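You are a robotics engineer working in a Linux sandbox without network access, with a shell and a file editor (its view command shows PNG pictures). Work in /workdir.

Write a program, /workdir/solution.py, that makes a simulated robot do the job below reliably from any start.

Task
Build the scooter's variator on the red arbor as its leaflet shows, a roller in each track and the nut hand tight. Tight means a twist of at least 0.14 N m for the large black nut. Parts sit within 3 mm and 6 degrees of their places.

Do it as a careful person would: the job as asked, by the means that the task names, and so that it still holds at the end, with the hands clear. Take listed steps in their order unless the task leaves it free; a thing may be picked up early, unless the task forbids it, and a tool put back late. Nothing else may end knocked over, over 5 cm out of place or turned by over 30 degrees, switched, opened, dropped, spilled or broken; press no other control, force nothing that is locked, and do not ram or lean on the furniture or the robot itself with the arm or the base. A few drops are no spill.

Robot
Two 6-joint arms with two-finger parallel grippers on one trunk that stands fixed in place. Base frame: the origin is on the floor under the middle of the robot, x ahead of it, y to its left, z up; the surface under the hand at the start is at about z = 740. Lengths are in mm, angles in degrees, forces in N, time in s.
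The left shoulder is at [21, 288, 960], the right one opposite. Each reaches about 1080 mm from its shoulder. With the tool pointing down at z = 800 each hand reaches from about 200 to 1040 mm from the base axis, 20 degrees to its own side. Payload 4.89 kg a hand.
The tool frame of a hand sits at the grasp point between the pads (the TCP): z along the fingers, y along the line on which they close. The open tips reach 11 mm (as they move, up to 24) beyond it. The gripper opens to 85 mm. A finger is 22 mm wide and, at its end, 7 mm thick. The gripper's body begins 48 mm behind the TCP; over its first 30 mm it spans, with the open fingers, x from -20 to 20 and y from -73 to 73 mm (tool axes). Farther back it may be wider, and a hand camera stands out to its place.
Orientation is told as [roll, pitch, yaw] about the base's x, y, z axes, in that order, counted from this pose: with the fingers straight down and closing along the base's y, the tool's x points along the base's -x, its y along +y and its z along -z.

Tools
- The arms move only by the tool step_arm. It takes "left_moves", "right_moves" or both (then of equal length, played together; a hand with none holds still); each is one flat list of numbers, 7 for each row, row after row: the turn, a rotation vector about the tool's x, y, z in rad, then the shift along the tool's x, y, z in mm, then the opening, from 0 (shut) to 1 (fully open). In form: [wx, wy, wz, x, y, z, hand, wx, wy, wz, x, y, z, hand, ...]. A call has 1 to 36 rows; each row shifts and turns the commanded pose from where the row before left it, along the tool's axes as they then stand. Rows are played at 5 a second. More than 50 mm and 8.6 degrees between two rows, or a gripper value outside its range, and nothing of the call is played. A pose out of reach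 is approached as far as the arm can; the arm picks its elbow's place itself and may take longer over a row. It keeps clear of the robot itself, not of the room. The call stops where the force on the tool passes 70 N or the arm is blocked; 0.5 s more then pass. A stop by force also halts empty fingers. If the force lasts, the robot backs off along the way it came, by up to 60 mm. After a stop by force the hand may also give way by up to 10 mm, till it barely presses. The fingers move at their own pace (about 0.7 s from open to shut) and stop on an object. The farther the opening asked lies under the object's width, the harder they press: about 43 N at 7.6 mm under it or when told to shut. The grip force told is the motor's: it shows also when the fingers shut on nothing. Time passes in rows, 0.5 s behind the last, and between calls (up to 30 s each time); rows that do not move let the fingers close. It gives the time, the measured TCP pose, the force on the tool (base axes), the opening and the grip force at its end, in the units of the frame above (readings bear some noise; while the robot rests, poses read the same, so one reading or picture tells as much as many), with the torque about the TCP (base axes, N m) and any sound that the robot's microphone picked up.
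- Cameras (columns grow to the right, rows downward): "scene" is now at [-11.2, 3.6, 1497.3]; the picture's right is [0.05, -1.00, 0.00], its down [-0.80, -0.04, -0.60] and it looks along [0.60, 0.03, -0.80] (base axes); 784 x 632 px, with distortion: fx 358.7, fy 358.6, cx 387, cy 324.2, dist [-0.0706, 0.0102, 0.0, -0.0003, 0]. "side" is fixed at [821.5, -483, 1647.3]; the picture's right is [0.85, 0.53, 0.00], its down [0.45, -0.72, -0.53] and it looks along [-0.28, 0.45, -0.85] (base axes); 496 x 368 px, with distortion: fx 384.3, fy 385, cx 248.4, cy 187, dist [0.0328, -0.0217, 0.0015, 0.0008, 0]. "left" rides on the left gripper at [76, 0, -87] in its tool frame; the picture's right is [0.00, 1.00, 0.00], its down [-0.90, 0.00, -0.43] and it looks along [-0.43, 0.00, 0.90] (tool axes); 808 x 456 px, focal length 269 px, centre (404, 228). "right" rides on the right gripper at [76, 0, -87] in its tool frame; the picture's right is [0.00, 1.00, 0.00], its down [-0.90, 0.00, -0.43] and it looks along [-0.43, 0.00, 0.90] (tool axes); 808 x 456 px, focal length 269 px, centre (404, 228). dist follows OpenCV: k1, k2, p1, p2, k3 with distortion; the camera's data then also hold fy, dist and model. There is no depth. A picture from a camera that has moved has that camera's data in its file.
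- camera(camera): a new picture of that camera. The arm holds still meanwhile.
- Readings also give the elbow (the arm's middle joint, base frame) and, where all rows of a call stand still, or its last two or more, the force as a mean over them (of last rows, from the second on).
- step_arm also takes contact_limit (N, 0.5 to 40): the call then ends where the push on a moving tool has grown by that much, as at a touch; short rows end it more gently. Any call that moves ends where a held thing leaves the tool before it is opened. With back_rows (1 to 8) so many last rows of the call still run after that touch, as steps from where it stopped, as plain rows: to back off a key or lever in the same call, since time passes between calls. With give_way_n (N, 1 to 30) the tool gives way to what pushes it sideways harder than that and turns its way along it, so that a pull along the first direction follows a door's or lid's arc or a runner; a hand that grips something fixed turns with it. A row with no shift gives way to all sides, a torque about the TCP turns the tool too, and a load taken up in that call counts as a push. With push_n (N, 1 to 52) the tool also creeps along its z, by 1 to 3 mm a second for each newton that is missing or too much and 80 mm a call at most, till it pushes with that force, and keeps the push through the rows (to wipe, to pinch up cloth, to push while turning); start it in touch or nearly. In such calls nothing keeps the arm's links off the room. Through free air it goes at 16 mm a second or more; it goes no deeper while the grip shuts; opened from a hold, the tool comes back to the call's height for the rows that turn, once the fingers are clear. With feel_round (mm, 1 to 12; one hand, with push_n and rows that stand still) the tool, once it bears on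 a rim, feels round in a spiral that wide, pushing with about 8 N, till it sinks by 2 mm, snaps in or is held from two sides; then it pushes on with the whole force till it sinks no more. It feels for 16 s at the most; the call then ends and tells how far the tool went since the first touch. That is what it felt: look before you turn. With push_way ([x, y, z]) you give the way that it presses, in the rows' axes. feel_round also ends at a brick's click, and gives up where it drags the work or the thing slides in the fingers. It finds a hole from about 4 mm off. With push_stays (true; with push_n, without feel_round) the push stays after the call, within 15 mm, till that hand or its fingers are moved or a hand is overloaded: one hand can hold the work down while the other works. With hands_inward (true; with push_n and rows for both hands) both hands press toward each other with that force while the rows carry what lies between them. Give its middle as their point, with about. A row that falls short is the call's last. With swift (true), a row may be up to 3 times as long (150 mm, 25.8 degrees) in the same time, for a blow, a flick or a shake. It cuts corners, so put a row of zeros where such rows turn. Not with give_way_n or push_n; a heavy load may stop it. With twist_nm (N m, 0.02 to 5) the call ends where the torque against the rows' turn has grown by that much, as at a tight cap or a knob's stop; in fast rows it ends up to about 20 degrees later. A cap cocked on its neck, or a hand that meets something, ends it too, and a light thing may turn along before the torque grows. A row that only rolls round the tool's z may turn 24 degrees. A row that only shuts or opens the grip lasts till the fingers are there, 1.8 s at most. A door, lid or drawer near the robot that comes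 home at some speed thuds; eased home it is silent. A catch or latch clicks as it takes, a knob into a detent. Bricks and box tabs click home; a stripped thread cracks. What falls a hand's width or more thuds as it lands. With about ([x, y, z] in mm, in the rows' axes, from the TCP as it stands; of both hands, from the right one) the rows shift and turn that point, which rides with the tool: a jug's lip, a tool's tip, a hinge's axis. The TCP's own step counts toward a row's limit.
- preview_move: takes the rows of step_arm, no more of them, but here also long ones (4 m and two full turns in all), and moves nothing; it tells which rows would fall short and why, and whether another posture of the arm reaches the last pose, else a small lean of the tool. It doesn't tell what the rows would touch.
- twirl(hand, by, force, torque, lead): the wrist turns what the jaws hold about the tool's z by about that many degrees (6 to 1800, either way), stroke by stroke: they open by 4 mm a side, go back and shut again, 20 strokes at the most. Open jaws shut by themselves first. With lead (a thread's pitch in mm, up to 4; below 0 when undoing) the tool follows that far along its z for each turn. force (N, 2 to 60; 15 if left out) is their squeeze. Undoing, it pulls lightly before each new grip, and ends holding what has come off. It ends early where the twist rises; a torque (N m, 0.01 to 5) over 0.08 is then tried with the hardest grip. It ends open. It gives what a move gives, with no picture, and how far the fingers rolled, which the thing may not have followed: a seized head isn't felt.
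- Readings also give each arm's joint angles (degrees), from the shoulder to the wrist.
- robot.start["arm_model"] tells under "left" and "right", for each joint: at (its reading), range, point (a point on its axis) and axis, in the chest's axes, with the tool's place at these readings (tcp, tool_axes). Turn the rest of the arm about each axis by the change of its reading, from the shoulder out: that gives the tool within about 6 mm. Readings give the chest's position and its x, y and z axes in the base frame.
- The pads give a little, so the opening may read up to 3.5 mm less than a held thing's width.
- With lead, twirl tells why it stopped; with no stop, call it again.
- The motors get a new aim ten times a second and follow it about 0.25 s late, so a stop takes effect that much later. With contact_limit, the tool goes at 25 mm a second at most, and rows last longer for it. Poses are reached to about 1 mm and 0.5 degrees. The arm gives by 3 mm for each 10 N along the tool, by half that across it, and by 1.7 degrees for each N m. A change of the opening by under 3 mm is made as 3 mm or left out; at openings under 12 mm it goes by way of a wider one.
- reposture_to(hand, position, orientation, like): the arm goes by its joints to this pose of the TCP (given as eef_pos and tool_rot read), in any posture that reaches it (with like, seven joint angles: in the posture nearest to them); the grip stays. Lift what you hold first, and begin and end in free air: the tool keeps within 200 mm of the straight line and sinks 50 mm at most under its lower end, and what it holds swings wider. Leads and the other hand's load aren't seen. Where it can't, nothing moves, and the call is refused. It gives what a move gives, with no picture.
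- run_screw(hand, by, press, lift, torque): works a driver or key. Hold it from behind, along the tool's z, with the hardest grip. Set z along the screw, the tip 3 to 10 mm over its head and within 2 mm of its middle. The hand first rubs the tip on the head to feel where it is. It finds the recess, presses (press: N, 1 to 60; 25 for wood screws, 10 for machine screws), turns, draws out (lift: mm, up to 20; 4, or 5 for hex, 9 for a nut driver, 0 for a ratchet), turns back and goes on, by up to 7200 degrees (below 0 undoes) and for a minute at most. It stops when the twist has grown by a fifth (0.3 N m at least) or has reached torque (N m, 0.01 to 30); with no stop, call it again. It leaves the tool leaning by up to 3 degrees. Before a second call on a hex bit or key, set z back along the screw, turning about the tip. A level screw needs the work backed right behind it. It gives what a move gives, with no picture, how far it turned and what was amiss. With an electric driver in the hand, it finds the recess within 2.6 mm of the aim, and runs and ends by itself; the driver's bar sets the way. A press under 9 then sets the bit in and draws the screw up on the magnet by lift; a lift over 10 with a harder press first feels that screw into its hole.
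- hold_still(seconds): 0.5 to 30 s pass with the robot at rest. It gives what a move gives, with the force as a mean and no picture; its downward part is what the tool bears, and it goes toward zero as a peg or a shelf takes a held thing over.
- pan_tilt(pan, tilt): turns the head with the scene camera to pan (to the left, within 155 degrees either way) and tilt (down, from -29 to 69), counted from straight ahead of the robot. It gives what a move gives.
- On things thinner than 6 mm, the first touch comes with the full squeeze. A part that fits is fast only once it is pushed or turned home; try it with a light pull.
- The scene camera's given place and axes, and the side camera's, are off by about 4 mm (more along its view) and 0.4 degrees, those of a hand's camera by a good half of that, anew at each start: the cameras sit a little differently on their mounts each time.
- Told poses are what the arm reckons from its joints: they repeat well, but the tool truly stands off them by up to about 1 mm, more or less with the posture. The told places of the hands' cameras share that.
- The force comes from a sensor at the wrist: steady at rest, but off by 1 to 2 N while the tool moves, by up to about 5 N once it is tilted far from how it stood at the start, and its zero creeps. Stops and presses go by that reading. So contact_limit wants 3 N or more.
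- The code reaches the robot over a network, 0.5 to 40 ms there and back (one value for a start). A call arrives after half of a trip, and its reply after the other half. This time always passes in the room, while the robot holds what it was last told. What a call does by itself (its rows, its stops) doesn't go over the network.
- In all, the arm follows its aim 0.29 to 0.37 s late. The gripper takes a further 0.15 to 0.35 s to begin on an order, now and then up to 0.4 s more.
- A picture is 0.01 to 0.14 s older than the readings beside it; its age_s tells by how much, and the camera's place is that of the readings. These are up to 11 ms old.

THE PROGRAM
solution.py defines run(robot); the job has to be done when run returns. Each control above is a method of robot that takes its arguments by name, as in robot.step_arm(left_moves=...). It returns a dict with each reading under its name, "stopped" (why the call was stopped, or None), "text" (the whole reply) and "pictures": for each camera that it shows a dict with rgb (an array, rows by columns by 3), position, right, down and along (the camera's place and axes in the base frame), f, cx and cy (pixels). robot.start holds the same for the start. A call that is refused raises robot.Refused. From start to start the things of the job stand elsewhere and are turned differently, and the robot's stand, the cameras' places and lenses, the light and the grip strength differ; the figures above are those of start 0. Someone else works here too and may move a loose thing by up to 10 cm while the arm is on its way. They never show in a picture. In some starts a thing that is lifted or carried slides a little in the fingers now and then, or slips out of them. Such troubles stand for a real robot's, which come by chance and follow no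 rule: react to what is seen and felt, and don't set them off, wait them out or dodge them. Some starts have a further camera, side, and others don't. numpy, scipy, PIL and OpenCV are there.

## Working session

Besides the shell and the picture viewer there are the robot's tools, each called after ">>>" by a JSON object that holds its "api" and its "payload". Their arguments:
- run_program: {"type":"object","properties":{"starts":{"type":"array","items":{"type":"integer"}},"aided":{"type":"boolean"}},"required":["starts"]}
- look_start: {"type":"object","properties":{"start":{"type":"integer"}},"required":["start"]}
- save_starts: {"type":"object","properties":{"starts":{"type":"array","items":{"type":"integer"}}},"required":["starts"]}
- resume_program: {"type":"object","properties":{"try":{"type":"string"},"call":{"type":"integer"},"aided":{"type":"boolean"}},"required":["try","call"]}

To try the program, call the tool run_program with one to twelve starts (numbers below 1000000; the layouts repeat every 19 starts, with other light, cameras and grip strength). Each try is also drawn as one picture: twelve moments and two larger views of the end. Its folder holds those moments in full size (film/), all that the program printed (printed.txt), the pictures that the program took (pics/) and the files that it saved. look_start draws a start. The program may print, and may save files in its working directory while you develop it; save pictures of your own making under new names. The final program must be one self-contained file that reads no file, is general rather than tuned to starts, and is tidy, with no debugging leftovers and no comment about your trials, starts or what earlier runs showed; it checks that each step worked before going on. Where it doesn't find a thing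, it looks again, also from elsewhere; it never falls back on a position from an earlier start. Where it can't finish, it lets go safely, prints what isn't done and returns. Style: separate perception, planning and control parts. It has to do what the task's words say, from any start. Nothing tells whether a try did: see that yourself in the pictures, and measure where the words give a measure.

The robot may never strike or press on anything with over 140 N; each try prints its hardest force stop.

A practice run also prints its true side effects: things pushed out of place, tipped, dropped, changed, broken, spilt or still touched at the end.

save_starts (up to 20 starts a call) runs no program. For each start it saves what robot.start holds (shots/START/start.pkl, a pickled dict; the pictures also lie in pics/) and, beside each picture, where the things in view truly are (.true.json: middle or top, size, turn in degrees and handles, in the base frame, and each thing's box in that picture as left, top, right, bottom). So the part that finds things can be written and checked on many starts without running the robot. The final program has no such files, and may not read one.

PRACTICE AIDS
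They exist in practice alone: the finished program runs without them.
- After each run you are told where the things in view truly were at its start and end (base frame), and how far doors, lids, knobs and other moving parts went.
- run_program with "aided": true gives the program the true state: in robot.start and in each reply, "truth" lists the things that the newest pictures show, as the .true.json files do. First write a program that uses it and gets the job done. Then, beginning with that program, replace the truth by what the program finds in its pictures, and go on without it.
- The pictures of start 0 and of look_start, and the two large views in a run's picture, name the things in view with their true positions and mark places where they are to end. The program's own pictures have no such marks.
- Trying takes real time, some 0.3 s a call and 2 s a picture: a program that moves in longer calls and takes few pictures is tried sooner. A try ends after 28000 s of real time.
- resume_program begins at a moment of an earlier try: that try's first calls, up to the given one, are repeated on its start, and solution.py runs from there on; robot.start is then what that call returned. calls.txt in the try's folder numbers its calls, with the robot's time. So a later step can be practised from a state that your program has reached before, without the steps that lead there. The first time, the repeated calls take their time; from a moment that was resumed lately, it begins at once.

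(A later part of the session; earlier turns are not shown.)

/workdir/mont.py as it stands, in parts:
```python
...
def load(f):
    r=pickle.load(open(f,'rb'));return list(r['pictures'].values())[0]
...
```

>>> {"api": "run_program", "payload": {"starts": [105,106,110,111,112,113,114,115,116,117,118], "aided": true}}

```text
start 105: the program ran to its end; ended at 1850 s after 927 calls; force stops 0; side effects: none; picture: runs/028_start105/film.png
truly, at the start (base frame, mm): vaned pulley face middle [737.0, 57.0, 757.0], turned 114.0 degrees; ribbed roller cup middle [469.0, 366.0, 760.0], turned 67.0 degrees; notched ramp plate middle [399.0, 107.0, 746.0], turned 23.0 degrees; starter gear middle [810.0, 319.0, 745.0], turned 135.0 degrees; wide copper shim middle [753.0, -130.0, 760.0], turned -87.0 degrees; steel drive sleeve middle [902.0, -204.0, 755.0], turned 61.0 degrees; gold washer middle [759.0, -233.0, 760.0], turned -87.0 degrees; blue roller weight middle [576.0, -146.0, 759.0], turned 3.0 degrees; blue roller weight middle [580.0, -216.0, 759.0], turned 3.0 degrees; blue roller weight middle [584.0, -285.0, 759.0], turned 3.0 degrees; blue roller weight middle [626.0, -143.0, 759.0], turned 3.0 degrees; blue roller weight middle [630.0, -213.0, 759.0], turned 3.0 degrees; blue roller weight middle [634.0, -282.0, 759.0], turned 3.0 degrees; cream slide piece middle [837.0, -211.0, 749.0], turned 177.0 degrees; cream slide piece middle [411.0, -25.0, 749.0], turned -133.0 degrees; cream slide piece middle [726.0, -282.0, 759.0], turned 169.0 degrees
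truly, at the end (base frame, mm): vaned pulley face middle [617.0, 23.0, 793.0], turned 147.0 degrees; ribbed roller cup middle [617.0, 22.0, 831.0], turned 31.0 degrees; notched ramp plate middle [616.0, 22.0, 847.0], turned 31.0 degrees; starter gear middle [617.0, 22.0, 858.0], turned 113.0 degrees; wide copper shim middle [617.0, 22.0, 810.0], turned -85.0 degrees; steel drive sleeve middle [617.0, 22.0, 826.0], turned 130.0 degrees; gold washer middle [617.0, 22.0, 864.0], turned 1.0 degrees; blue roller weight middle [642.0, 8.0, 831.0], turned -29.0 degrees; blue roller weight middle [642.0, 36.0, 831.0], turned 31.0 degrees; blue roller weight middle [616.0, 51.0, 831.0], turned 91.0 degrees; blue roller weight middle [592.0, 7.0, 831.0], turned -149.0 degrees; blue roller weight middle [617.0, -7.0, 831.0], turned -89.0 degrees; blue roller weight middle [592.0, 36.0, 831.0], turned 148.0 degrees; cream slide piece middle [638.0, 59.0, 846.0], turned 62.0 degrees; cream slide piece middle [574.0, 21.0, 846.0], turned -179.0 degrees; cream slide piece middle [640.0, -15.0, 846.0], turned -58.0 degrees
The variator is built and its nut is hand tight.
calls 927 real 2813 cpu 245 {'ste': 1927, 'cam': 163, 'twi': 275} setbacks 1

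start 106: the program ran to its end; ended at 1416 s after 793 calls; force stops 0; side effects: none; picture: runs/028_start106/film.png
truly, at the start (base frame, mm): vaned pulley face middle [587.0, 147.0, 757.0], turned 143.0 degrees; ribbed roller cup middle [659.0, 353.0, 760.0], turned 150.0 degrees; notched ramp plate middle [737.0, 206.0, 746.0], turned -88.0 degrees; starter gear middle [810.0, 370.0, 745.0], turned 69.0 degrees; wide copper shim middle [757.0, -174.0, 760.0], turned -78.0 degrees; steel drive sleeve middle [795.0, -73.0, 755.0], turned 139.0 degrees; gold washer middle [778.0, -275.0, 760.0], turned -78.0 degrees; blue roller weight middle [584.0, -214.0, 759.0], turned 12.0 degrees; blue roller weight middle [598.0, -283.0, 759.0], turned 12.0 degrees; blue roller weight middle [612.0, -352.0, 759.0], turned 12.0 degrees; blue roller weight middle [633.0, -204.0, 759.0], turned 12.0 degrees; blue roller weight middle [647.0, -273.0, 759.0], turned 12.0 degrees; blue roller weight middle [661.0, -342.0, 759.0], turned 12.0 degrees; cream slide piece middle [621.0, -67.0, 759.0], turned -18.0 degrees; cream slide piece middle [749.0, 95.0, 749.0], turned 83.0 degrees; cream slide piece middle [550.0, -117.0, 749.0], turned 144.0 degrees
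truly, at the end (base frame, mm): vaned pulley face middle [665.0, -19.0, 793.0], turned 134.0 degrees; ribbed roller cup middle [665.0, -18.0, 831.0], turned 163.0 degrees; notched ramp plate middle [665.0, -18.0, 847.0], turned -77.0 degrees; starter gear middle [665.0, -18.0, 858.0], turned 61.0 degrees; wide copper shim middle [665.0, -19.0, 810.0], turned -83.0 degrees; steel drive sleeve middle [665.0, -19.0, 826.0], turned 140.0 degrees; gold washer middle [665.0, -19.0, 864.0], turned -133.0 degrees; blue roller weight middle [644.0, -37.0, 831.0], turned -137.0 degrees; blue roller weight middle [637.0, -9.0, 831.0], turned 159.0 degrees; blue roller weight middle [658.0, 10.0, 831.0], turned 103.0 degrees; blue roller weight middle [686.0, 2.0, 831.0], turned 43.0 degrees; blue roller weight middle [693.0, -26.0, 831.0], turned -17.0 degrees; blue roller weight middle [671.0, -46.0, 831.0], turned -77.0 degrees; cream slide piece middle [695.0, -50.0, 846.0], turned -47.0 degrees; cream slide piece middle [623.0, -27.0, 846.0], turned -167.0 degrees; cream slide piece middle [678.0, 23.0, 846.0], turned 73.0 degrees
The variator is built and its nut is hand tight.
calls 793 real 2119 cpu 111 {'ste': 1439, 'cam': 143, 'twi': 284} setbacks 1

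start 110: the program ran to its end; ended at 1517 s after 850 calls; force stops 0; side effects: none; picture: runs/028_start110/film.png
truly, at the start (base frame, mm): vaned pulley face middle [612.0, 269.0, 757.0], turned -108.0 degrees; ribbed roller cup middle [455.0, 387.0, 760.0], turned 101.0 degrees; notched ramp plate middle [772.0, 257.0, 746.0], turned -86.0 degrees; starter gear middle [643.0, 412.0, 745.0], turned -167.0 degrees; wide copper shim middle [758.0, -50.0, 760.0], turned -88.0 degrees; steel drive sleeve middle [742.0, 133.0, 755.0], turned 46.0 degrees; gold washer middle [762.0, -153.0, 760.0], turned -88.0 degrees; blue roller weight middle [581.0, -61.0, 759.0], turned 2.0 degrees; blue roller weight middle [583.0, -131.0, 759.0], turned 2.0 degrees; blue roller weight middle [585.0, -201.0, 759.0], turned 2.0 degrees; blue roller weight middle [631.0, -59.0, 759.0], turned 2.0 degrees; blue roller weight middle [633.0, -129.0, 759.0], turned 2.0 degrees; blue roller weight middle [635.0, -199.0, 759.0], turned 2.0 degrees; cream slide piece middle [658.0, 123.0, 759.0], turned -145.0 degrees; cream slide piece middle [496.0, -256.0, 749.0], turned -162.0 degrees; cream slide piece middle [932.0, -178.0, 749.0], turned -38.0 degrees
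truly, at the end (base frame, mm): vaned pulley face middle [627.0, 85.0, 793.0], turned -133.0 degrees; ribbed roller cup middle [627.0, 85.0, 831.0], turned 34.0 degrees; notched ramp plate middle [627.0, 85.0, 847.0], turned -87.0 degrees; starter gear middle [627.0, 84.0, 858.0], turned 158.0 degrees; wide copper shim middle [627.0, 85.0, 810.0], turned -133.0 degrees; steel drive sleeve middle [627.0, 85.0, 826.0], turned 47.0 degrees; gold washer middle [626.0, 85.0, 864.0], turned -39.0 degrees; blue roller weight middle [601.0, 98.0, 831.0], turned 154.0 degrees; blue roller weight middle [629.0, 56.0, 831.0], turned -86.0 degrees; blue roller weight middle [625.0, 114.0, 831.0], turned 94.0 degrees; blue roller weight middle [653.0, 72.0, 831.0], turned -26.0 degrees; blue roller weight middle [603.0, 69.0, 831.0], turned -146.0 degrees; blue roller weight middle [651.0, 102.0, 831.0], turned 34.0 degrees; cream slide piece middle [651.0, 49.0, 846.0], turned -56.0 degrees; cream slide piece middle [584.0, 82.0, 846.0], turned -177.0 degrees; cream slide piece middle [646.0, 124.0, 846.0], turned 64.0 degrees
The variator is built and its nut is hand tight.
calls 850 real 2253 cpu 101 {'ste': 1567, 'cam': 170, 'twi': 289} setbacks 2

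start 111: the program ran to its end; ended at 716 s after 448 calls; force stops 0; side effects: none; picture: runs/028_start111/film.png
truly, at the start (base frame, mm): vaned pulley face middle [498.0, 125.0, 757.0], turned -108.0 degrees; ribbed roller cup middle [528.0, 353.0, 760.0], turned 42.0 degrees; notched ramp plate middle [669.0, 135.0, 746.0], turned 10.0 degrees; starter gear middle [731.0, 337.0, 745.0], turned -178.0 degrees; wide copper shim middle [733.0, -187.0, 760.0], turned -89.0 degrees; steel drive sleeve middle [746.0, -102.0, 755.0], turned 78.0 degrees; gold washer middle [734.0, -290.0, 760.0], turned -89.0 degrees; blue roller weight middle [555.0, -194.0, 759.0], turned 1.0 degrees; blue roller weight middle [556.0, -264.0, 759.0], turned 1.0 degrees; blue roller weight middle [557.0, -334.0, 759.0], turned 1.0 degrees; blue roller weight middle [605.0, -194.0, 759.0], turned 1.0 degrees; blue roller weight middle [606.0, -264.0, 759.0], turned 1.0 degrees; blue roller weight middle [607.0, -334.0, 759.0], turned 1.0 degrees; cream slide piece middle [433.0, -23.0, 749.0], turned 71.0 degrees; cream slide piece middle [759.0, 50.0, 749.0], turned 86.0 degrees; cream slide piece middle [733.0, -3.0, 749.0], turned 6.0 degrees
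truly, at the end (base frame, mm): vaned pulley face middle [604.0, -29.0, 793.0], turned -97.0 degrees; ribbed roller cup middle [528.0, 353.0, 760.0], turned 42.0 degrees; notched ramp plate middle [669.0, 135.0, 746.0], turned 10.0 degrees; starter gear middle [731.0, 337.0, 745.0], turned -178.0 degrees; wide copper shim middle [764.0, -182.0, 751.0], turned -41.0 degrees; steel drive sleeve middle [746.0, -102.0, 755.0], turned 78.0 degrees; gold washer middle [736.0, -294.0, 760.0], turned -90.0 degrees; blue roller weight middle [560.0, -195.0, 759.0], turned 180.0 degrees; blue roller weight middle [559.0, -265.0, 759.0], turned 0.0 degrees; blue roller weight middle [558.0, -335.0, 759.0], turned 0.0 degrees; blue roller weight middle [609.0, -195.0, 759.0], turned 0.0 degrees; blue roller weight middle [608.0, -265.0, 759.0], turned 0.0 degrees; blue roller weight middle [608.0, -335.0, 759.0], turned 0.0 degrees; cream slide piece middle [433.0, -23.0, 749.0], turned 71.0 degrees; cream slide piece middle [759.0, 50.0, 749.0], turned 86.0 degrees; cream slide piece middle [733.0, -3.0, 749.0], turned 6.0 degrees
Stopped: the fingers did not get hold of the copper shim
Not done: copper shim, drive sleeve, roller cup, roller, ramp plate, slide piece, starter gear, gold washer, nut, tightening the nut
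calls 448 real 986 cpu 51 {'ste': 726, 'cam': 88} setbacks 9

start 112: the program ran to its end; ended at 1359 s after 737 calls; force stops 0; side effects: none; picture: runs/028_start112/film.png
truly, at the start (base frame, mm): vaned pulley face middle [437.0, -2.0, 757.0], turned 40.0 degrees; ribbed roller cup middle [582.0, 325.0, 760.0], turned -125.0 degrees; notched ramp plate middle [767.0, -36.0, 746.0], turned -93.0 degrees; starter gear middle [780.0, 291.0, 745.0], turned -127.0 degrees; wide copper shim middle [793.0, -159.0, 760.0], turned -85.0 degrees; steel drive sleeve middle [756.0, 180.0, 755.0], turned 62.0 degrees; gold washer middle [802.0, -262.0, 760.0], turned -85.0 degrees; blue roller weight middle [616.0, -180.0, 759.0], turned 5.0 degrees; blue roller weight middle [623.0, -249.0, 759.0], turned 5.0 degrees; blue roller weight middle [629.0, -319.0, 759.0], turned 5.0 degrees; blue roller weight middle [666.0, -175.0, 759.0], turned 5.0 degrees; blue roller weight middle [672.0, -245.0, 759.0], turned 5.0 degrees; blue roller weight middle [678.0, -315.0, 759.0], turned 5.0 degrees; cream slide piece middle [923.0, -301.0, 749.0], turned -121.0 degrees; cream slide piece middle [618.0, -6.0, 759.0], turned -124.0 degrees; cream slide piece middle [531.0, -293.0, 749.0], turned -166.0 degrees
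truly, at the end (base frame, mm): vaned pulley face middle [646.0, -19.0, 793.0], turned 48.0 degrees; ribbed roller cup middle [646.0, -18.0, 831.0], turned 156.0 degrees; notched ramp plate middle [646.0, -19.0, 847.0], turned -84.0 degrees; starter gear middle [646.0, -19.0, 858.0], turned -157.0 degrees; wide copper shim middle [646.0, -19.0, 810.0], turned -87.0 degrees; steel drive sleeve middle [646.0, -19.0, 826.0], turned 47.0 degrees; gold washer middle [645.0, -19.0, 864.0], turned -89.0 degrees; blue roller weight middle [623.0, -34.0, 831.0], turned -144.0 degrees; blue roller weight middle [620.0, -7.0, 831.0], turned 156.0 degrees; blue roller weight middle [644.0, 11.0, 831.0], turned 96.0 degrees; blue roller weight middle [670.0, -1.0, 831.0], turned 36.0 degrees; blue roller weight middle [673.0, -29.0, 831.0], turned -24.0 degrees; blue roller weight middle [649.0, -47.0, 831.0], turned -84.0 degrees; cream slide piece middle [664.0, 21.0, 846.0], turned 66.0 degrees; cream slide piece middle [603.0, -23.0, 846.0], turned -174.0 degrees; cream slide piece middle [672.0, -53.0, 846.0], turned -54.0 degrees
The variator is built and its nut is hand tight.
calls 737 real 2035 cpu 87 {'ste': 1408, 'cam': 122, 'twi': 284} setbacks 0

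start 113: the program ran to its end; ended at 1302 s after 698 calls; force stops 0; side effects: none; picture: runs/028_start113/film.png
truly, at the start (base frame, mm): vaned pulley face middle [663.0, 195.0, 757.0], turned 95.0 degrees; ribbed roller cup middle [605.0, 459.0, 760.0], turned -89.0 degrees; notched ramp plate middle [775.0, 422.0, 746.0], turned -2.0 degrees; starter gear middle [454.0, 268.0, 745.0], turned 17.0 degrees; wide copper shim middle [794.0, -83.0, 760.0], turned -85.0 degrees; steel drive sleeve middle [804.0, 1.0, 755.0], turned 51.0 degrees; gold washer middle [802.0, -186.0, 760.0], turned -85.0 degrees; blue roller weight middle [617.0, -102.0, 759.0], turned 5.0 degrees; blue roller weight middle [623.0, -172.0, 759.0], turned 5.0 degrees; blue roller weight middle [628.0, -242.0, 759.0], turned 5.0 degrees; blue roller weight middle [667.0, -98.0, 759.0], turned 5.0 degrees; blue roller weight middle [673.0, -168.0, 759.0], turned 5.0 degrees; blue roller weight middle [678.0, -238.0, 759.0], turned 5.0 degrees; cream slide piece middle [824.0, 77.0, 749.0], turned 14.0 degrees; cream slide piece middle [806.0, -145.0, 759.0], turned -62.0 degrees; cream slide piece middle [572.0, -253.0, 749.0], turned 104.0 degrees
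truly, at the end (base frame, mm): vaned pulley face middle [663.0, 60.0, 793.0], turned 96.0 degrees; ribbed roller cup middle [663.0, 61.0, 831.0], turned -83.0 degrees; notched ramp plate middle [663.0, 60.0, 847.0], turned -83.0 degrees; starter gear middle [662.0, 60.0, 858.0], turned -1.0 degrees; wide copper shim middle [663.0, 60.0, 810.0], turned -84.0 degrees; steel drive sleeve middle [663.0, 60.0, 826.0], turned 53.0 degrees; gold washer middle [662.0, 59.0, 864.0], turned -134.0 degrees; blue roller weight middle [667.0, 32.0, 831.0], turned -83.0 degrees; blue roller weight middle [686.0, 78.0, 831.0], turned 37.0 degrees; blue roller weight middle [659.0, 90.0, 831.0], turned 97.0 degrees; blue roller weight middle [640.0, 44.0, 831.0], turned -143.0 degrees; blue roller weight middle [690.0, 49.0, 831.0], turned -23.0 degrees; blue roller weight middle [637.0, 72.0, 831.0], turned 157.0 degrees; cream slide piece middle [689.0, 27.0, 846.0], turned -53.0 degrees; cream slide piece middle [679.0, 100.0, 846.0], turned 66.0 degrees; cream slide piece middle [620.0, 56.0, 846.0], turned -173.0 degrees
The variator is built and its nut is hand tight.
calls 698 real 1988 cpu 81 {'ste': 1330, 'cam': 125, 'twi': 311} setbacks 0

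start 114: the program ran to its end; ended at 1652 s after 981 calls; force stops 0; side effects: none; picture: runs/028_start114/film.png
truly, at the start (base frame, mm): vaned pulley face middle [429.0, 74.0, 757.0], turned -81.0 degrees; ribbed roller cup middle [426.0, 348.0, 760.0], turned 135.0 degrees; notched ramp plate middle [696.0, 192.0, 746.0], turned 163.0 degrees; starter gear middle [843.0, 303.0, 745.0], turned 98.0 degrees; wide copper shim middle [719.0, -186.0, 760.0], turned -94.0 degrees; steel drive sleeve middle [719.0, -81.0, 755.0], turned 23.0 degrees; gold washer middle [711.0, -289.0, 760.0], turned -94.0 degrees; blue roller weight middle [542.0, -177.0, 759.0], turned -4.0 degrees; blue roller weight middle [536.0, -247.0, 759.0], turned -4.0 degrees; blue roller weight middle [531.0, -317.0, 759.0], turned -4.0 degrees; blue roller weight middle [592.0, -181.0, 759.0], turned -4.0 degrees; blue roller weight middle [586.0, -251.0, 759.0], turned -4.0 degrees; blue roller weight middle [581.0, -321.0, 759.0], turned -4.0 degrees; cream slide piece middle [584.0, 117.0, 749.0], turned 85.0 degrees; cream slide piece middle [671.0, -226.0, 759.0], turned -50.0 degrees; cream slide piece middle [699.0, 6.0, 749.0], turned 27.0 degrees
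truly, at the end (base frame, mm): vaned pulley face middle [591.0, -9.0, 793.0], turned -80.0 degrees; ribbed roller cup middle [592.0, -9.0, 831.0], turned 154.0 degrees; notched ramp plate middle [696.0, 192.0, 746.0], turned 163.0 degrees; starter gear middle [843.0, 303.0, 745.0], turned 98.0 degrees; wide copper shim middle [591.0, -9.0, 811.0], turned -80.0 degrees; steel drive sleeve middle [592.0, -9.0, 827.0], turned 55.0 degrees; gold washer middle [711.0, -289.0, 760.0], turned -94.0 degrees; blue roller weight middle [568.0, -25.0, 831.0], turned -146.0 degrees; blue roller weight middle [617.0, 6.0, 831.0], turned 34.0 degrees; blue roller weight middle [566.0, 3.0, 831.0], turned 154.0 degrees; blue roller weight middle [595.0, -38.0, 831.0], turned 94.0 degrees; blue roller weight middle [357.0, -436.0, 749.0], turned -119.0 degrees; blue roller weight middle [618.0, -22.0, 831.0], turned -26.0 degrees; cream slide piece middle [584.0, 117.0, 749.0], turned 85.0 degrees; cream slide piece middle [671.0, -226.0, 759.0], turned -50.0 degrees; cream slide piece middle [446.0, -56.0, 749.0], turned 117.0 degrees
Stopped: no roller was found
Not done: roller, ramp plate, slide piece, starter gear, gold washer, nut, tightening the nut
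calls 981 real 2290 cpu 197 {'ste': 1725, 'cam': 195} setbacks 2

start 115: the program ran to its end; ended at 1265 s after 739 calls; force stops 0; side effects: none; picture: runs/028_start115/film.png
truly, at the start (base frame, mm): vaned pulley face middle [519.0, 95.0, 757.0], turned 141.0 degrees; ribbed roller cup middle [579.0, 277.0, 760.0], turned 85.0 degrees; notched ramp plate middle [736.0, 134.0, 746.0], turned 85.0 degrees; starter gear middle [790.0, 310.0, 745.0], turned 46.0 degrees; wide copper shim middle [753.0, -231.0, 760.0], turned -90.0 degrees; steel drive sleeve middle [726.0, -125.0, 755.0], turned -52.0 degrees; gold washer middle [754.0, -334.0, 760.0], turned -90.0 degrees; blue roller weight middle [575.0, -238.0, 759.0], turned 0.0 degrees; blue roller weight middle [576.0, -308.0, 759.0], turned 0.0 degrees; blue roller weight middle [576.0, -378.0, 759.0], turned 0.0 degrees; blue roller weight middle [625.0, -237.0, 759.0], turned 0.0 degrees; blue roller weight middle [626.0, -307.0, 759.0], turned 0.0 degrees; blue roller weight middle [626.0, -377.0, 759.0], turned 0.0 degrees; cream slide piece middle [773.0, -39.0, 749.0], turned -3.0 degrees; cream slide piece middle [843.0, -331.0, 749.0], turned 145.0 degrees; cream slide piece middle [400.0, -243.0, 749.0], turned -91.0 degrees
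truly, at the end (base frame, mm): vaned pulley face middle [626.0, -60.0, 793.0], turned 130.0 degrees; ribbed roller cup middle [625.0, -60.0, 831.0], turned 30.0 degrees; notched ramp plate middle [625.0, -60.0, 847.0], turned 28.0 degrees; starter gear middle [625.0, -60.0, 858.0], turned 10.0 degrees; wide copper shim middle [626.0, -60.0, 810.0], turned -94.0 degrees; steel drive sleeve middle [625.0, -60.0, 826.0], turned -54.0 degrees; gold washer middle [626.0, -61.0, 864.0], turned -145.0 degrees; blue roller weight middle [600.0, -74.0, 831.0], turned -150.0 degrees; blue roller weight middle [601.0, -46.0, 831.0], turned 150.0 degrees; blue roller weight middle [625.0, -89.0, 831.0], turned -90.0 degrees; blue roller weight middle [650.0, -46.0, 831.0], turned 30.0 degrees; blue roller weight middle [650.0, -75.0, 831.0], turned -30.0 degrees; blue roller weight middle [625.0, -31.0, 831.0], turned 89.0 degrees; cream slide piece middle [648.0, -23.0, 846.0], turned 60.0 degrees; cream slide piece middle [646.0, -98.0, 846.0], turned -60.0 degrees; cream slide piece middle [582.0, -60.0, 846.0], turned 179.0 degrees
The variator is built and its nut is hand tight.
calls 739 real 1906 cpu 81 {'ste': 1255, 'cam': 126, 'twi': 307} setbacks 0

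start 116: the program ran to its end; ended at 1465 s after 831 calls; force stops 0; side effects: va roller on the floor; picture: runs/028_start116/film.png
truly, at the start (base frame, mm): vaned pulley face middle [573.0, 158.0, 757.0], turned 119.0 degrees; ribbed roller cup middle [522.0, 398.0, 760.0], turned 88.0 degrees; notched ramp plate middle [755.0, 126.0, 746.0], turned 3.0 degrees; starter gear middle [696.0, 293.0, 745.0], turned -3.0 degrees; wide copper shim middle [733.0, -165.0, 760.0], turned -92.0 degrees; steel drive sleeve middle [845.0, -286.0, 755.0], turned 44.0 degrees; gold washer middle [729.0, -267.0, 760.0], turned -92.0 degrees; blue roller weight middle [556.0, -162.0, 759.0], turned -2.0 degrees; blue roller weight middle [553.0, -232.0, 759.0], turned -2.0 degrees; blue roller weight middle [550.0, -302.0, 759.0], turned -2.0 degrees; blue roller weight middle [605.0, -164.0, 759.0], turned -2.0 degrees; blue roller weight middle [602.0, -234.0, 759.0], turned -2.0 degrees; blue roller weight middle [600.0, -304.0, 759.0], turned -2.0 degrees; cream slide piece middle [398.0, -102.0, 749.0], turned 160.0 degrees; cream slide piece middle [520.0, -67.0, 749.0], turned 117.0 degrees; cream slide piece middle [621.0, -339.0, 759.0], turned -75.0 degrees
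truly, at the end (base frame, mm): 
Stopped: no roller was found
Not done: roller, ramp plate, slide piece, starter gear, gold washer, nut, tightening the nut
calls 831 real 2076 cpu 196 {'ste': 1517, 'cam': 162} setbacks 1

start 117: the program ran to its end; ended at 1092 s after 631 calls; force stops 0; side effects: none; picture: runs/028_start117/film.png
truly, at the start (base frame, mm): vaned pulley face middle [453.0, 45.0, 757.0], turned -160.0 degrees; ribbed roller cup middle [391.0, 201.0, 760.0], turned -57.0 degrees; notched ramp plate middle [746.0, -79.0, 746.0], turned -86.0 degrees; starter gear middle [671.0, 382.0, 745.0], turned 24.0 degrees; wide copper shim middle [757.0, -200.0, 760.0], turned -81.0 degrees; steel drive sleeve middle [819.0, -407.0, 751.0], turned 4.0 degrees; gold washer middle [773.0, -302.0, 760.0], turned -81.0 degrees; blue roller weight middle [582.0, -233.0, 759.0], turned 9.0 degrees; blue roller weight middle [593.0, -302.0, 759.0], turned 9.0 degrees; blue roller weight middle [604.0, -371.0, 759.0], turned 9.0 degrees; blue roller weight middle [632.0, -225.0, 759.0], turned 9.0 degrees; blue roller weight middle [643.0, -294.0, 759.0], turned 9.0 degrees; blue roller weight middle [654.0, -363.0, 759.0], turned 9.0 degrees; cream slide piece middle [770.0, -367.0, 759.0], turned 116.0 degrees; cream slide piece middle [459.0, -318.0, 749.0], turned -38.0 degrees; cream slide piece middle [469.0, -193.0, 749.0], turned -78.0 degrees
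truly, at the end (base frame, mm): vaned pulley face middle [599.0, -46.0, 793.0], turned -176.0 degrees; ribbed roller cup middle [391.0, 201.0, 760.0], turned -57.0 degrees; notched ramp plate middle [746.0, -79.0, 746.0], turned -86.0 degrees; starter gear middle [671.0, 382.0, 745.0], turned 24.0 degrees; wide copper shim middle [599.0, -46.0, 811.0], turned -41.0 degrees; steel drive sleeve middle [819.0, -407.0, 751.0], turned 4.0 degrees; gold washer middle [773.0, -302.0, 760.0], turned -81.0 degrees; blue roller weight middle [582.0, -233.0, 759.0], turned 9.0 degrees; blue roller weight middle [593.0, -302.0, 759.0], turned 9.0 degrees; blue roller weight middle [604.0, -371.0, 759.0], turned 9.0 degrees; blue roller weight middle [632.0, -225.0, 759.0], turned 9.0 degrees; blue roller weight middle [643.0, -294.0, 759.0], turned 9.0 degrees; blue roller weight middle [654.0, -363.0, 759.0], turned 9.0 degrees; cream slide piece middle [770.0, -367.0, 759.0], turned 116.0 degrees; cream slide piece middle [459.0, -318.0, 749.0], turned -38.0 degrees; cream slide piece middle [469.0, -193.0, 749.0], turned -78.0 degrees
Stopped: no drive sleeve was found
Not done: drive sleeve, roller cup, roller, ramp plate, slide piece, starter gear, gold washer, nut, tightening the nut
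calls 631 real 1473 cpu 153 {'ste': 1022, 'cam': 133} setbacks 0

start 118: the program ran to its end; ended at 1509 s after 861 calls; force stops 0; side effects: none; picture: runs/028_start118/film.png
truly, at the start (base frame, mm): vaned pulley face middle [458.0, 178.0, 757.0], turned 57.0 degrees; ribbed roller cup middle [682.0, 405.0, 760.0], turned -175.0 degrees; notched ramp plate middle [678.0, 152.0, 746.0], turned -102.0 degrees; starter gear middle [736.0, 280.0, 745.0], turned 28.0 degrees; wide copper shim middle [710.0, -166.0, 760.0], turned -86.0 degrees; steel drive sleeve middle [480.0, 66.0, 755.0], turned 10.0 degrees; gold washer middle [717.0, -269.0, 760.0], turned -86.0 degrees; blue roller weight middle [533.0, -184.0, 759.0], turned 4.0 degrees; blue roller weight middle [538.0, -254.0, 759.0], turned 4.0 degrees; blue roller weight middle [543.0, -324.0, 759.0], turned 4.0 degrees; blue roller weight middle [583.0, -180.0, 759.0], turned 4.0 degrees; blue roller weight middle [588.0, -250.0, 759.0], turned 4.0 degrees; blue roller weight middle [593.0, -320.0, 759.0], turned 4.0 degrees; cream slide piece middle [715.0, 4.0, 749.0], turned 139.0 degrees; cream slide piece middle [672.0, -279.0, 759.0], turned 144.0 degrees; cream slide piece middle [861.0, -247.0, 749.0], turned 71.0 degrees
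truly, at the end (base frame, mm): vaned pulley face middle [599.0, -1.0, 793.0], turned 41.0 degrees; ribbed roller cup middle [599.0, 0.0, 831.0], turned 160.0 degrees; notched ramp plate middle [599.0, -1.0, 847.0], turned -80.0 degrees; starter gear middle [599.0, -2.0, 858.0], turned -1.0 degrees; wide copper shim middle [599.0, -1.0, 810.0], turned -44.0 degrees; steel drive sleeve middle [599.0, -1.0, 826.0], turned 0.0 degrees; gold washer middle [599.0, -2.0, 864.0], turned 1.0 degrees; blue roller weight middle [622.0, 18.0, 831.0], turned 40.0 degrees; blue roller weight middle [572.0, 9.0, 831.0], turned 160.0 degrees; blue roller weight middle [578.0, -19.0, 831.0], turned -140.0 degrees; blue roller weight middle [626.0, -10.0, 831.0], turned -20.0 degrees; blue roller weight middle [594.0, 29.0, 831.0], turned -75.0 degrees; cream slide piece middle [557.0, -8.0, 846.0], turned -170.0 degrees; cream slide piece middle [627.0, -33.0, 846.0], turned -50.0 degrees; cream slide piece middle [613.0, 40.0, 846.0], turned 70.0 degrees; large black nut middle [599.0, -1.0, 872.0], turned 94.0 degrees
The variator is built and its nut is hand tight.
calls 861 real 2276 cpu 113 {'ste': 1574, 'cam': 152, 'twi': 274} setbacks 3
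```

```bash
cd /workdir; for s in 105 106 110 111 114 116 117 118; do echo "== $s"; grep -h "SETBACK\|STOP" runs/028_start$s/trace.txt | cut -c1-150; done; cat sl2.py; cat tr.sh
```

```text
== 105
#323   STOP stopped in row 19 (right hand): the held thing left the tool; the commanded pose is now the measured one
#324 SETBACK a part has slipped out of the fingers
#918   STOP the twist at the wrist rose to the torque asked for
== 106
#645 SETBACK the starter gear is not where it was
#784   STOP the twist at the wrist rose to the torque asked for
== 110
#551   STOP stopped in row 13 (left hand): the held thing left the tool; the commanded pose is now the measured one
#552 SETBACK a part has slipped out of the fingers
#751   STOP stopped in row 6 (right hand): the held thing left the tool; the commanded pose is now the measured one
#752 SETBACK a part has slipped out of the fingers
#841   STOP the twist at the wrist rose to the torque asked for
== 111
#206 SETBACK the fingers did not get hold of the copper shim
#213 SETBACK the copper shim is not where it was
#288   STOP stopped in row 2 (right hand): the held thing left the tool; the commanded pose is now the measured one
#290 SETBACK the fingers did not get hold of the copper shim
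#309   STOP stopped in row 2 (right hand): the held thing left the tool; the commanded pose is now the measured one
#310 SETBACK a part has slipped out of the fingers
#375 SETBACK the fingers did not get hold of the copper shim
#391   STOP stopped in row 3 (right hand): the held thing left the tool; the commanded pose is now the measured one
#393 SETBACK the fingers did not get hold of the copper shim
#411 SETBACK the fingers did not get hold of the copper shim
#427   STOP stopped in row 2 (right hand): the held thing left the tool; the commanded pose is now the measured one
#429 SETBACK the fingers did not get hold of the copper shim
#446 SETBACK the fingers did not get hold of the copper shim
== 114
#342   STOP stopped in row 2 (right hand): the held thing left the tool; the commanded pose is now the measured one
#343 SETBACK a part has slipped out of the fingers
#407   STOP stopped in row 9 (right hand): the held thing left the tool; the commanded pose is now the measured one
#408 SETBACK a part has slipped out of the fingers
== 116
#341   STOP stopped in row 6 (right hand): the held thing left the tool; the commanded pose is now the measured one
#342 SETBACK a part has slipped out of the fingers
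== 117
== 118
#221   STOP stopped in row 2 (right hand): the held thing left the tool; the commanded pose is now the measured one
#223 SETBACK the fingers did not get hold of the copper shim
#442 SETBACK the roller is not where it was
#806 SETBACK the fingers did not get hold of the nut
#852   STOP the twist at the wrist rose to the torque asked for
# real slips: where, and where the thing came to lie
import sys,glob,pickle,re,numpy as np
for d in sorted(sum((glob.glob('runs/%s*'%a) for a in sys.argv[1:]),[])):
    try: start,log,*_=pickle.load(open(d+'/log.pkl','rb'))
    except Exception: continue
    T=open(d+'/trace.txt').read()
    m=re.search(r'<arbor \[(.*?)\]',T)
    if not m: continue
    arb=np.array(eval(m.group(1)))
    for m in re.finditer(r'#(\d+) SETBACK (?:the|a) (.*?) has slipped.*',T):
        n=int(m.group(1));name=m.group(2)
        if re.search(r'#(%d|%d) DROP'%(n-1,n-2),T): continue
        kw,r=log[n-1][1:];side='left' if 'left_moves' in kw else 'right'
        p=np.array(r[side+'_eef_pos'])
        before=[l[2].get('truth') for l in log[:n] if l[0]=='camera'][-1] or []
        seen={}
        for l in [l for l in log[n:] if l[0]=='camera'][:8]:
            for t in l[2].get('truth') or []:
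                if t['name'].endswith(name) and not any(b['name']==t['name'] and np.linalg.norm(np.array(b['centre'])-t['centre'])<4 for b in before): seen.setdefault(tuple(np.round(np.array(t['centre'])/9)),t)
        ts=sorted(seen.values(),key=lambda t:np.linalg.norm(t['centre']-p))[:1]
        print(d[5:],n,name,'hand r%.0f z%.0f'%(np.hypot(*(p-arb)[:2]),p[2]),['r%.0f z%d t%d'%(np.hypot(*(t['centre']-arb)[:2]),t['centre'][2],t['tilt']) for t in ts])
#!/bin/bash
# tr.sh RUN from to [width] [exclude]
grep -v "${5:-feel_down\|pinch\|in_fingers\|propped  -> None}" runs/$1/trace.txt | awk -F'[# ]' "\$2>=$2 && \$2<=$3" | cut -c1-${4:-170}
```

```bash
cd /workdir && python3 sl2.py 027 028 2>&1 | tail -50
```

```text
027_start100 191 part hand r156 z813 []
027_start100 570 part hand r228 z865 []
027_start102 828 part hand r371 z787 []
027_start103 375 part hand r262 z846 []
027_start103 462 part hand r348 z841 []
027_start103 726 part hand r150 z853 []
027_start105 175 part hand r2 z940 []
027_start105 274 part hand r3 z939 []
027_start105 369 part hand r4 z942 []
027_start108 557 part hand r221 z840 []
027_start108 943 part hand r441 z787 []
027_start109 175 part hand r164 z812 []
028_start105 324 part hand r135 z882 []
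028_start110 552 part hand r2 z895 []
028_start110 752 part hand r144 z858 []
028_start111 310 part hand r215 z791 []
028_start114 343 part hand r173 z803 []
028_start114 408 part hand r173 z870 []
028_start116 342 part hand r146 z856 []
```

```bash
cd /workdir && ./tr.sh 028_start111 180 312 230 zzzz; echo; ./tr.sh 028_start118 195 260 230 zzzz;
```

```text
#186   read_stack  -> [] [<face [602.8, -28.3, 791.3] y-178.3 l0.2 s0.81 ~lley face[-1.2, 0.7, -1.7] y-97 t0>]
#186 do_step [shim]
#193   examine [[731.6, -187.0, 759.0]] -> <shim [731.8, -187.0, 759.1] y-0.2 l0.1 s0.73 ~pper shim[-1.2, 0.0, -0.9] y-89 t0> 
#193 pick [{r [731.8, -187.0, 779.1, 4.6, 0.1] w30/40 c0.7 f0}]
#200   feel_down [779.1] -> 0.5 [732.8, -187.1, 779.6, 4.7, 0.0, 0.0] F[0.7, 1.8, 0.2] w40.3
#201   pinch [29.8] -> True 
#204   pinch [29.8] -> False (29.8, 5.5, 0) w24.1 g0.0 F[0.9, 0.9, 0.3]
#206 SETBACK the fingers did not get hold of the copper shim
#213   propped  -> None 
#213   examine [[731.8, -187.0, 759.1]] -> None 
#213 SETBACK the copper shim is not where it was
#213 survey_table []
#260   propped  -> None 
#260   examine [[730.9, -188.5]] -> None 
#267   examine [[732.1, -292.0]] -> <washer [733.5, -290.1, 760.9] y-3.9 l0.0 s0.76 ~ld washer[-0.5, -0.1, 0.9] y-89 t0> 
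#274   examine [[764.0, -166.0]] -> <shim [759.4, -175.4, 751.2] y-3.4 l0.0 s0.67 ~pper shim[0.4, 0.6, 0.2] y-32 t180> 
#281   examine [[759.4, -175.4, 751.2]] -> <shim [758.7, -176.4, 751.4] y0.1 l0.1 s0.69 ~pper shim[-0.3, -0.4, 0.4] y-32 t180> 
#281 pick [{r [758.7, -176.4, 775.5, 13.1, 0.0] w30/40 c2.1 f0}]
#286   feel_down [775.5] -> 0.8 [758.4, -175.9, 776.3, 13.4, -0.1, 0.0] F[0.7, 1.6, 0.2] w40.3
#288   STOP stopped in row 2 (right hand): the held thing left the tool; the commanded pose is now the measured one
#288   pinch [29.8] -> False (29.8, 5.5, 4.153411959226832) w24.4 g0.0 F[1.0, 1.2, 1.5]
#290 SETBACK the fingers did not get hold of the copper shim
#298   examine [[758.7, -176.4, 751.4]] -> <shim [759.0, -176.1, 751.1] y-0.8 l0.0 s0.71 ~pper shim[0.0, -0.1, 0.1] y-32 t180> 
#298 pick [{r [759.0, -176.1, 775.5, 34.9, 0.0] w30/40 c2.3 f0}]
#304   feel_down [775.5] -> -0.2 [758.9, -176.4, 775.3, 34.9, -0.1, -0.2] F[1.3, 1.3, 0.8] w40.3
#306   pinch [29.8] -> True 
#308   in_fingers  -> <shim [758.6, -176.6, 751.0] y44.9 l0.0 s0.52 ~pper shim[-1.4, -0.6, 0.0] y-32 t180> w28.0 in tool [1.0, 0.3, 22.7]
#309   STOP stopped in row 2 (right hand): the held thing left the tool; the commanded pose is now the measured one
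#310 SETBACK a part has slipped out of the fingers
#310 survey_table []

#197   feel_down [835.6] -> 0.1 [599.5, -0.9, 835.7, -25.8, -0.2, -0.3] F[0.7, -0.2, -1.4] w28.8
#206   read_stack  -> [] [<face [599.1, -0.2, 791.6] y-172.8 l0.2 s0.78 ~lley face[0.1, 0.8, -1.4] y41 t0>]
#206 do_step [shim]
#213   examine [[709.8, -165.2, 759.5]] -> <shim [709.9, -164.5, 759.8] y-3.8 l0.0 s0.71 ~pper shim[-0.1, 1.5, -0.2] y-86 t0> 
#213 pick [{r [709.9, -164.5, 779.8, 3.6, 0.0] w30/40 c0.7 f0}]
#220   feel_down [779.8] -> 1.0 [709.5, -165.5, 780.8, 3.6, -0.3, 0.1] F[0.9, -0.1, 0.4] w39.7
#221   STOP stopped in row 2 (right hand): the held thing left the tool; the commanded pose is now the measured one
#221   pinch [29.8] -> False (29.8, 5.5, 0.0) w24.8 g0.1 F[0.7, 0.7, 0.4]
#223 SETBACK the fingers did not get hold of the copper shim
#230   examine [[709.9, -164.5, 759.8]] -> <shim [709.1, -166.3, 759.8] y-3.1 l0.0 s0.70 ~pper shim[-0.9, -0.3, -0.2] y-86 t0> 
#230 pick [{r [709.1, -166.3, 779.8, -25.1, -0.0] w30/40 c0.8 f0}]
#235   feel_down [779.8] -> -0.2 [709.6, -165.9, 779.6, -25.0, -0.1, 0.0] F[0.5, -0.2, 0.5] w39.7
#236   pinch [29.8] -> True 
#238   in_fingers  -> <shim [709.4, -165.7, 759.8] y-35.0 l0.0 s0.62 ~pper shim[-0.6, 0.3, -0.2] y-93 t0> w28.8 in tool [0.4, 0.1, 19.7]
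#242   check_hold  -> [0.3 0.0] <shim [599.2, -1.6, 891.0] y14.1 l0.2 s0.70 ~pper shim[-0.8, -0.6, -0.0] y-44 t0>
#244   feel_down [835.4] -> -0.3 [599.3, -2.0, 835.1, 24.1, -0.1, -0.2] F[0.1, -0.3, 0.8] w28.3
#252   read_stack  -> [] [<shim [599.2, -1.8, 809.5] y-176.0 l1.2 s0.76 ~pper shim[0.2, -0.8, -1.5] y-43 t0>]
#252 do_step [sleeve]
#258   examine [[480.0, 65.8, 754.3]] -> <sleeve [480.2, 65.5, 754.1] y0.0 l0.2 s0.67 ~ve sleeve[0.2, -0.5, -0.9] y10 t0> 
#258 pick [{r [480.2, 65.4, 775.1, 38.2, 0.0] w23/37 c0.4 f0}]
```

```bash
cd /workdir && ./tr.sh 028_start118 430 640 260 | grep -v "check_hold\|pick" | cut -c1-420
```

```text
#436   read_stack  -> [] [<roller [576.2, -20.1, 830.5] y-136.7 l2.0 s0.53 ~er weight[0.2, -0.1, -0.5] y-139 t90> <roller [624.5, -11.1, 831.7] y-18.4 l1.0 s0.60 ~er weight[-0.5, -1.1, 0.7] y-19 t90> <roller [619.9, 17.5, 829.9] y40.7 l1.3 s0.52 ~er weight[-0.
#442   examine [[591.0, -320.5, 756.5]] -> None 
#442 SETBACK the roller is not where it was
#449   examine [[543.1, -323.0, 758.2]] -> <roller [543.1, -322.8, 758.4] y3.3 l0.1 s0.67 ~er weight[0.1, 1.2, -0.6] y4 t90> 
#473   read_stack  -> [] [<roller [575.7, -19.2, 830.1] y-138.9 l0.9 s0.54 ~er weight[-0.3, -0.2, -0.9] y-139 t90> <roller [603.7, -29.5, 830.1] y-78.9 l1.3 s0.53 ~er weight[-0.3, -0.5, -0.9] y-79 t90> <roller [625.1, -10.4, 830.5] y-16.7 l0.4 s0.53 ~er weight
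#485   read_stack  -> [] [<roller [575.8, -19.4, 830.0] y-140.4 l2.1 s0.53 ~er weight[-0.2, -0.4, -1.0] y-139 t90> <roller [604.1, -29.5, 829.7] y-78.8 l1.0 s0.54 ~er weight[0.1, -0.5, -1.3] y-79 t90> <roller [625.5, -10.3, 829.6] y-18.7 l0.2 s0.53 ~er weight[
#485   stray_on_stack  -> None 
#485 survey_table []
#532   examine [[590.0, -278.0]] -> <roller [590.3, -279.6, 758.5] y10.0 l0.0 s0.70 ~er weight[-0.7, 0.4, -0.5] y-170 t90> 
#538   examine [[590.3, -279.6, 758.5]] -> <roller [590.5, -279.7, 758.2] y10.6 l0.0 s0.66 ~er weight[-0.5, 0.3, -0.8] y-170 t90> 
#563   read_stack  -> [] [<roller [577.5, -18.4, 831.5] y-141.1 l1.2 s0.50 ~er weight[-0.5, 0.6, 0.5] y-141 t90> <roller [603.9, -28.9, 830.0] y-81.6 l0.7 s0.55 ~er weight[-0.1, -0.9, -1.0] y-81 t90> <roller [626.1, -10.7, 830.4] y-19.4 l0.7 s0.54 ~er weight[-
#563 do_step [plate]
#570   examine [[677.3, 154.2, 744.7]] -> <plate [677.6, 151.3, 744.7] y47.2 l0.3 s0.65 ~amp plate[-0.4, -0.7, -1.3] y-102 t0> 
#600   read_stack  -> [] [<plate [599.1, -0.4, 846.3] y-170.9 l0.7 s0.70 ~amp plate[0.1, 0.6, -0.7] y-81 t0>]
#600 do_step [piece]
#606   examine [[456.4, -45.9, 748.0]] -> <piece [456.5, -44.1, 747.3] y120.2 l0.1 s0.62 ~ide piece[-0.5, 0.9, -1.7] y121 t0> 
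#633   read_stack  -> [] [<piece [556.6, -7.5, 844.2] y-170.2 l0.1 s0.63 ~ide piece[-0.4, 0.5, -1.8] y-171 t0> <plate [599.0, -0.4, 846.2] y-170.5 l0.5 s0.64 ~amp plate[-0.0, 0.6, -0.8] y-81 t0>]
#640   examine [[672.1, -279.2, 757.2]] -> <piece [672.1, -279.3, 758.1] y144.7 l0.0 s0.55 ~ide piece[0.1, -0.3, -0.9] y144 t0> 
```

```bash
cd /workdir && cat > t35.py <<'EOF'
# positions of rollers off the board after a slip
import sys,pickle,numpy as np
for a in sys.argv[1:]:
    r,n=a.split(':');n=int(n)
    start,log,*_=pickle.load(open('runs/%s/log.pkl'%r,'rb'))
    for k in range(n-4,n+1):
        nm,kw,q=log[k-1]
        if nm=='step_arm':
            side='left' if 'left_moves' in kw else 'right'
            print(k,q['clock'],len(kw[side+'_moves'])//7,q[side+'_eef_pos'],q[side+'_tool_rot'],q[side+'_grip_width'],q.get('sound'),(q['stopped'] or '')[:20])
    last=None;c=0
    for k,(nm,kw,q) in enumerate(log[n-6:],n-5):
        if 'clock' in q: clock=q['clock']
        if nm=='camera':
            ts=sorted((tuple(int(x) for x in t['centre']),int(t['yaw']),int(t['tilt'])) for t in q.get('truth') or [] if 'roller w' in t['name'])
            new=[t for t in ts if not last or t[0] not in last]
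            last=(last or set())|{t[0] for t in ts}
            if new: print(k,clock,new)
            c+=1
            if c>22: break
EOF
python3 t35.py 028_start116:342 028_start114:408 028_start114:343 028_start105:324 027_start103:375 027_start103:462
```

```text
338 578.4 1 [557.1, -162.6, 783.1] [0.2, 0.1, -3.4] 14.0 None 
340 579.5 2 [556.5, -162.4, 803.4] [0.2, 0.1, -3.4] 14.0 None 
341 581.2 16 [573.7, -119.1, 855.7] [0.1, -0.1, 20.9] 6.4 None stopped in row 6 (ri
342 582.5 3 [573.7, -119.1, 855.6] [0.1, -0.1, 20.8] 6.4 None 
339 578.4 [((550, -302, 759), -2, 90), ((553, -232, 759), -2, 90), ((556, -162, 759), -3, 90), ((593, 8, 831), -157, 90), ((600, -304, 759), -2, 90), ((602, -234, 759), -2, 90)]
404 643.9 1 [585.8, -251.3, 783.2] [0.1, -0.1, -3.5] 14.0 None 
406 645.0 2 [585.8, -251.3, 803.4] [0.1, -0.1, -3.5] 14.0 None 
407 647.2 22 [594.3, -182.2, 870.0] [-0.2, -0.2, 5.0] 5.9 None stopped in row 9 (ri
408 648.4 3 [594.5, -182.1, 870.0] [-0.2, -0.2, 5.0] 5.9 None 
405 643.9 [((531, -317, 759), -4, 90), ((536, -247, 759), -4, 90), ((567, -23, 831), -150, 90), ((581, -321, 759), -4, 90), ((586, -251, 759), 4, 90), ((591, -188, 760), 41, 81)]
412 652.0 [((357, -436, 749), -119, 90), ((537, -248, 759), 173, 90)]
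444 703.5 [((537, -247, 759), 174, 90)]
448 710.5 [((619, 7, 856), -146, 90)]
456 720.7 [((567, -22, 831), -149, 90), ((617, 7, 831), 30, 90)]
492 786.3 [((619, -22, 855), -27, 90)]
339 548.5 3 [591.8, -181.4, 783.6] [0.0, 0.1, -3.4] 14.0 None 
340 549.4 1 [591.8, -181.4, 783.6] [0.0, 0.1, -3.4] 14.0 None 
342 550.8 2 [591.7, -181.5, 803.3] [0.0, 0.1, -3.4] 5.2 None stopped in row 2 (ri
343 552.0 3 [591.7, -181.5, 803.2] [0.0, 0.1, -3.4] 5.2 None 
341 549.4 [((531, -317, 759), -4, 90), ((536, -247, 759), -4, 90), ((542, -177, 759), -4, 90), ((581, -321, 759), -4, 90), ((586, -251, 759), -4, 90), ((592, -181, 759), -5, 90)]
347 555.6 [((591, -188, 760), 41, 81)]
360 573.1 [((542, -178, 759), 2, 90)]
364 578.0 [((566, -24, 855), 34, 90)]
372 588.1 [((567, -23, 831), -150, 90)]
412 652.0 [((357, -436, 749), -119, 90), ((537, -248, 759), 173, 90)]
320 644.4 1 [901.3, -203.6, 775.1] [0.2, -0.1, 40.8] 22.0 None 
322 645.5 2 [901.5, -203.6, 795.1] [0.2, 0.0, 40.8] 22.0 None 
323 649.7 30 [722.9, -62.6, 881.5] [0.0, 0.0, 36.3] 14.4 None stopped in row 19 (r
324 651.0 3 [722.9, -62.9, 881.5] [0.1, 0.0, 36.3] 14.4 None 
321 644.4 [((576, -146, 759), 3, 90), ((580, -216, 759), 3, 90), ((584, -285, 759), 3, 90), ((626, -143, 759), 3, 90), ((630, -213, 759), 3, 90), ((634, -282, 759), 3, 90)]
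328 659.9 [((584, -286, 759), 3, 90), ((634, -283, 759), 3, 90)]
371 621.6 1 [792.0, -301.7, 775.8] [0.0, -0.2, -0.4] 22.0 None 
373 622.9 2 [791.7, -301.9, 795.8] [0.0, -0.2, -0.4] 22.0 None 
374 625.9 32 [740.4, -176.8, 845.5] [0.1, -0.4, 11.5] 15.2 None stopped in row 13 (r
375 627.2 3 [740.4, -176.8, 845.6] [0.2, -0.4, 11.5] 15.2 None 
372 621.6 [((498, -95, 759), 5, 90), ((504, -165, 759), 5, 90), ((510, -234, 759), 5, 90), ((547, -90, 759), 5, 90), ((557, -190, 759), -175, 90), ((560, -230, 759), 5, 90)]
458 751.0 1 [743.7, -225.0, 773.3] [0.1, 54.8, 100.6] 22.4 None 
460 752.3 2 [743.8, -225.1, 792.9] [0.2, 54.8, 100.6] 22.4 None 
461 757.3 32 [787.4, -250.2, 841.0] [0.0, -5.7, 13.3] 14.8 None stopped in row 21 (r
462 758.6 3 [787.3, -250.2, 840.8] [0.0, -5.7, 13.3] 14.8 None 
459 751.0 [((498, -95, 759), 5, 90), ((504, -165, 759), 5, 90), ((510, -234, 759), 5, 90), ((547, -90, 759), 5, 90), ((557, -190, 759), -175, 90), ((560, -230, 759), 5, 90)]
```

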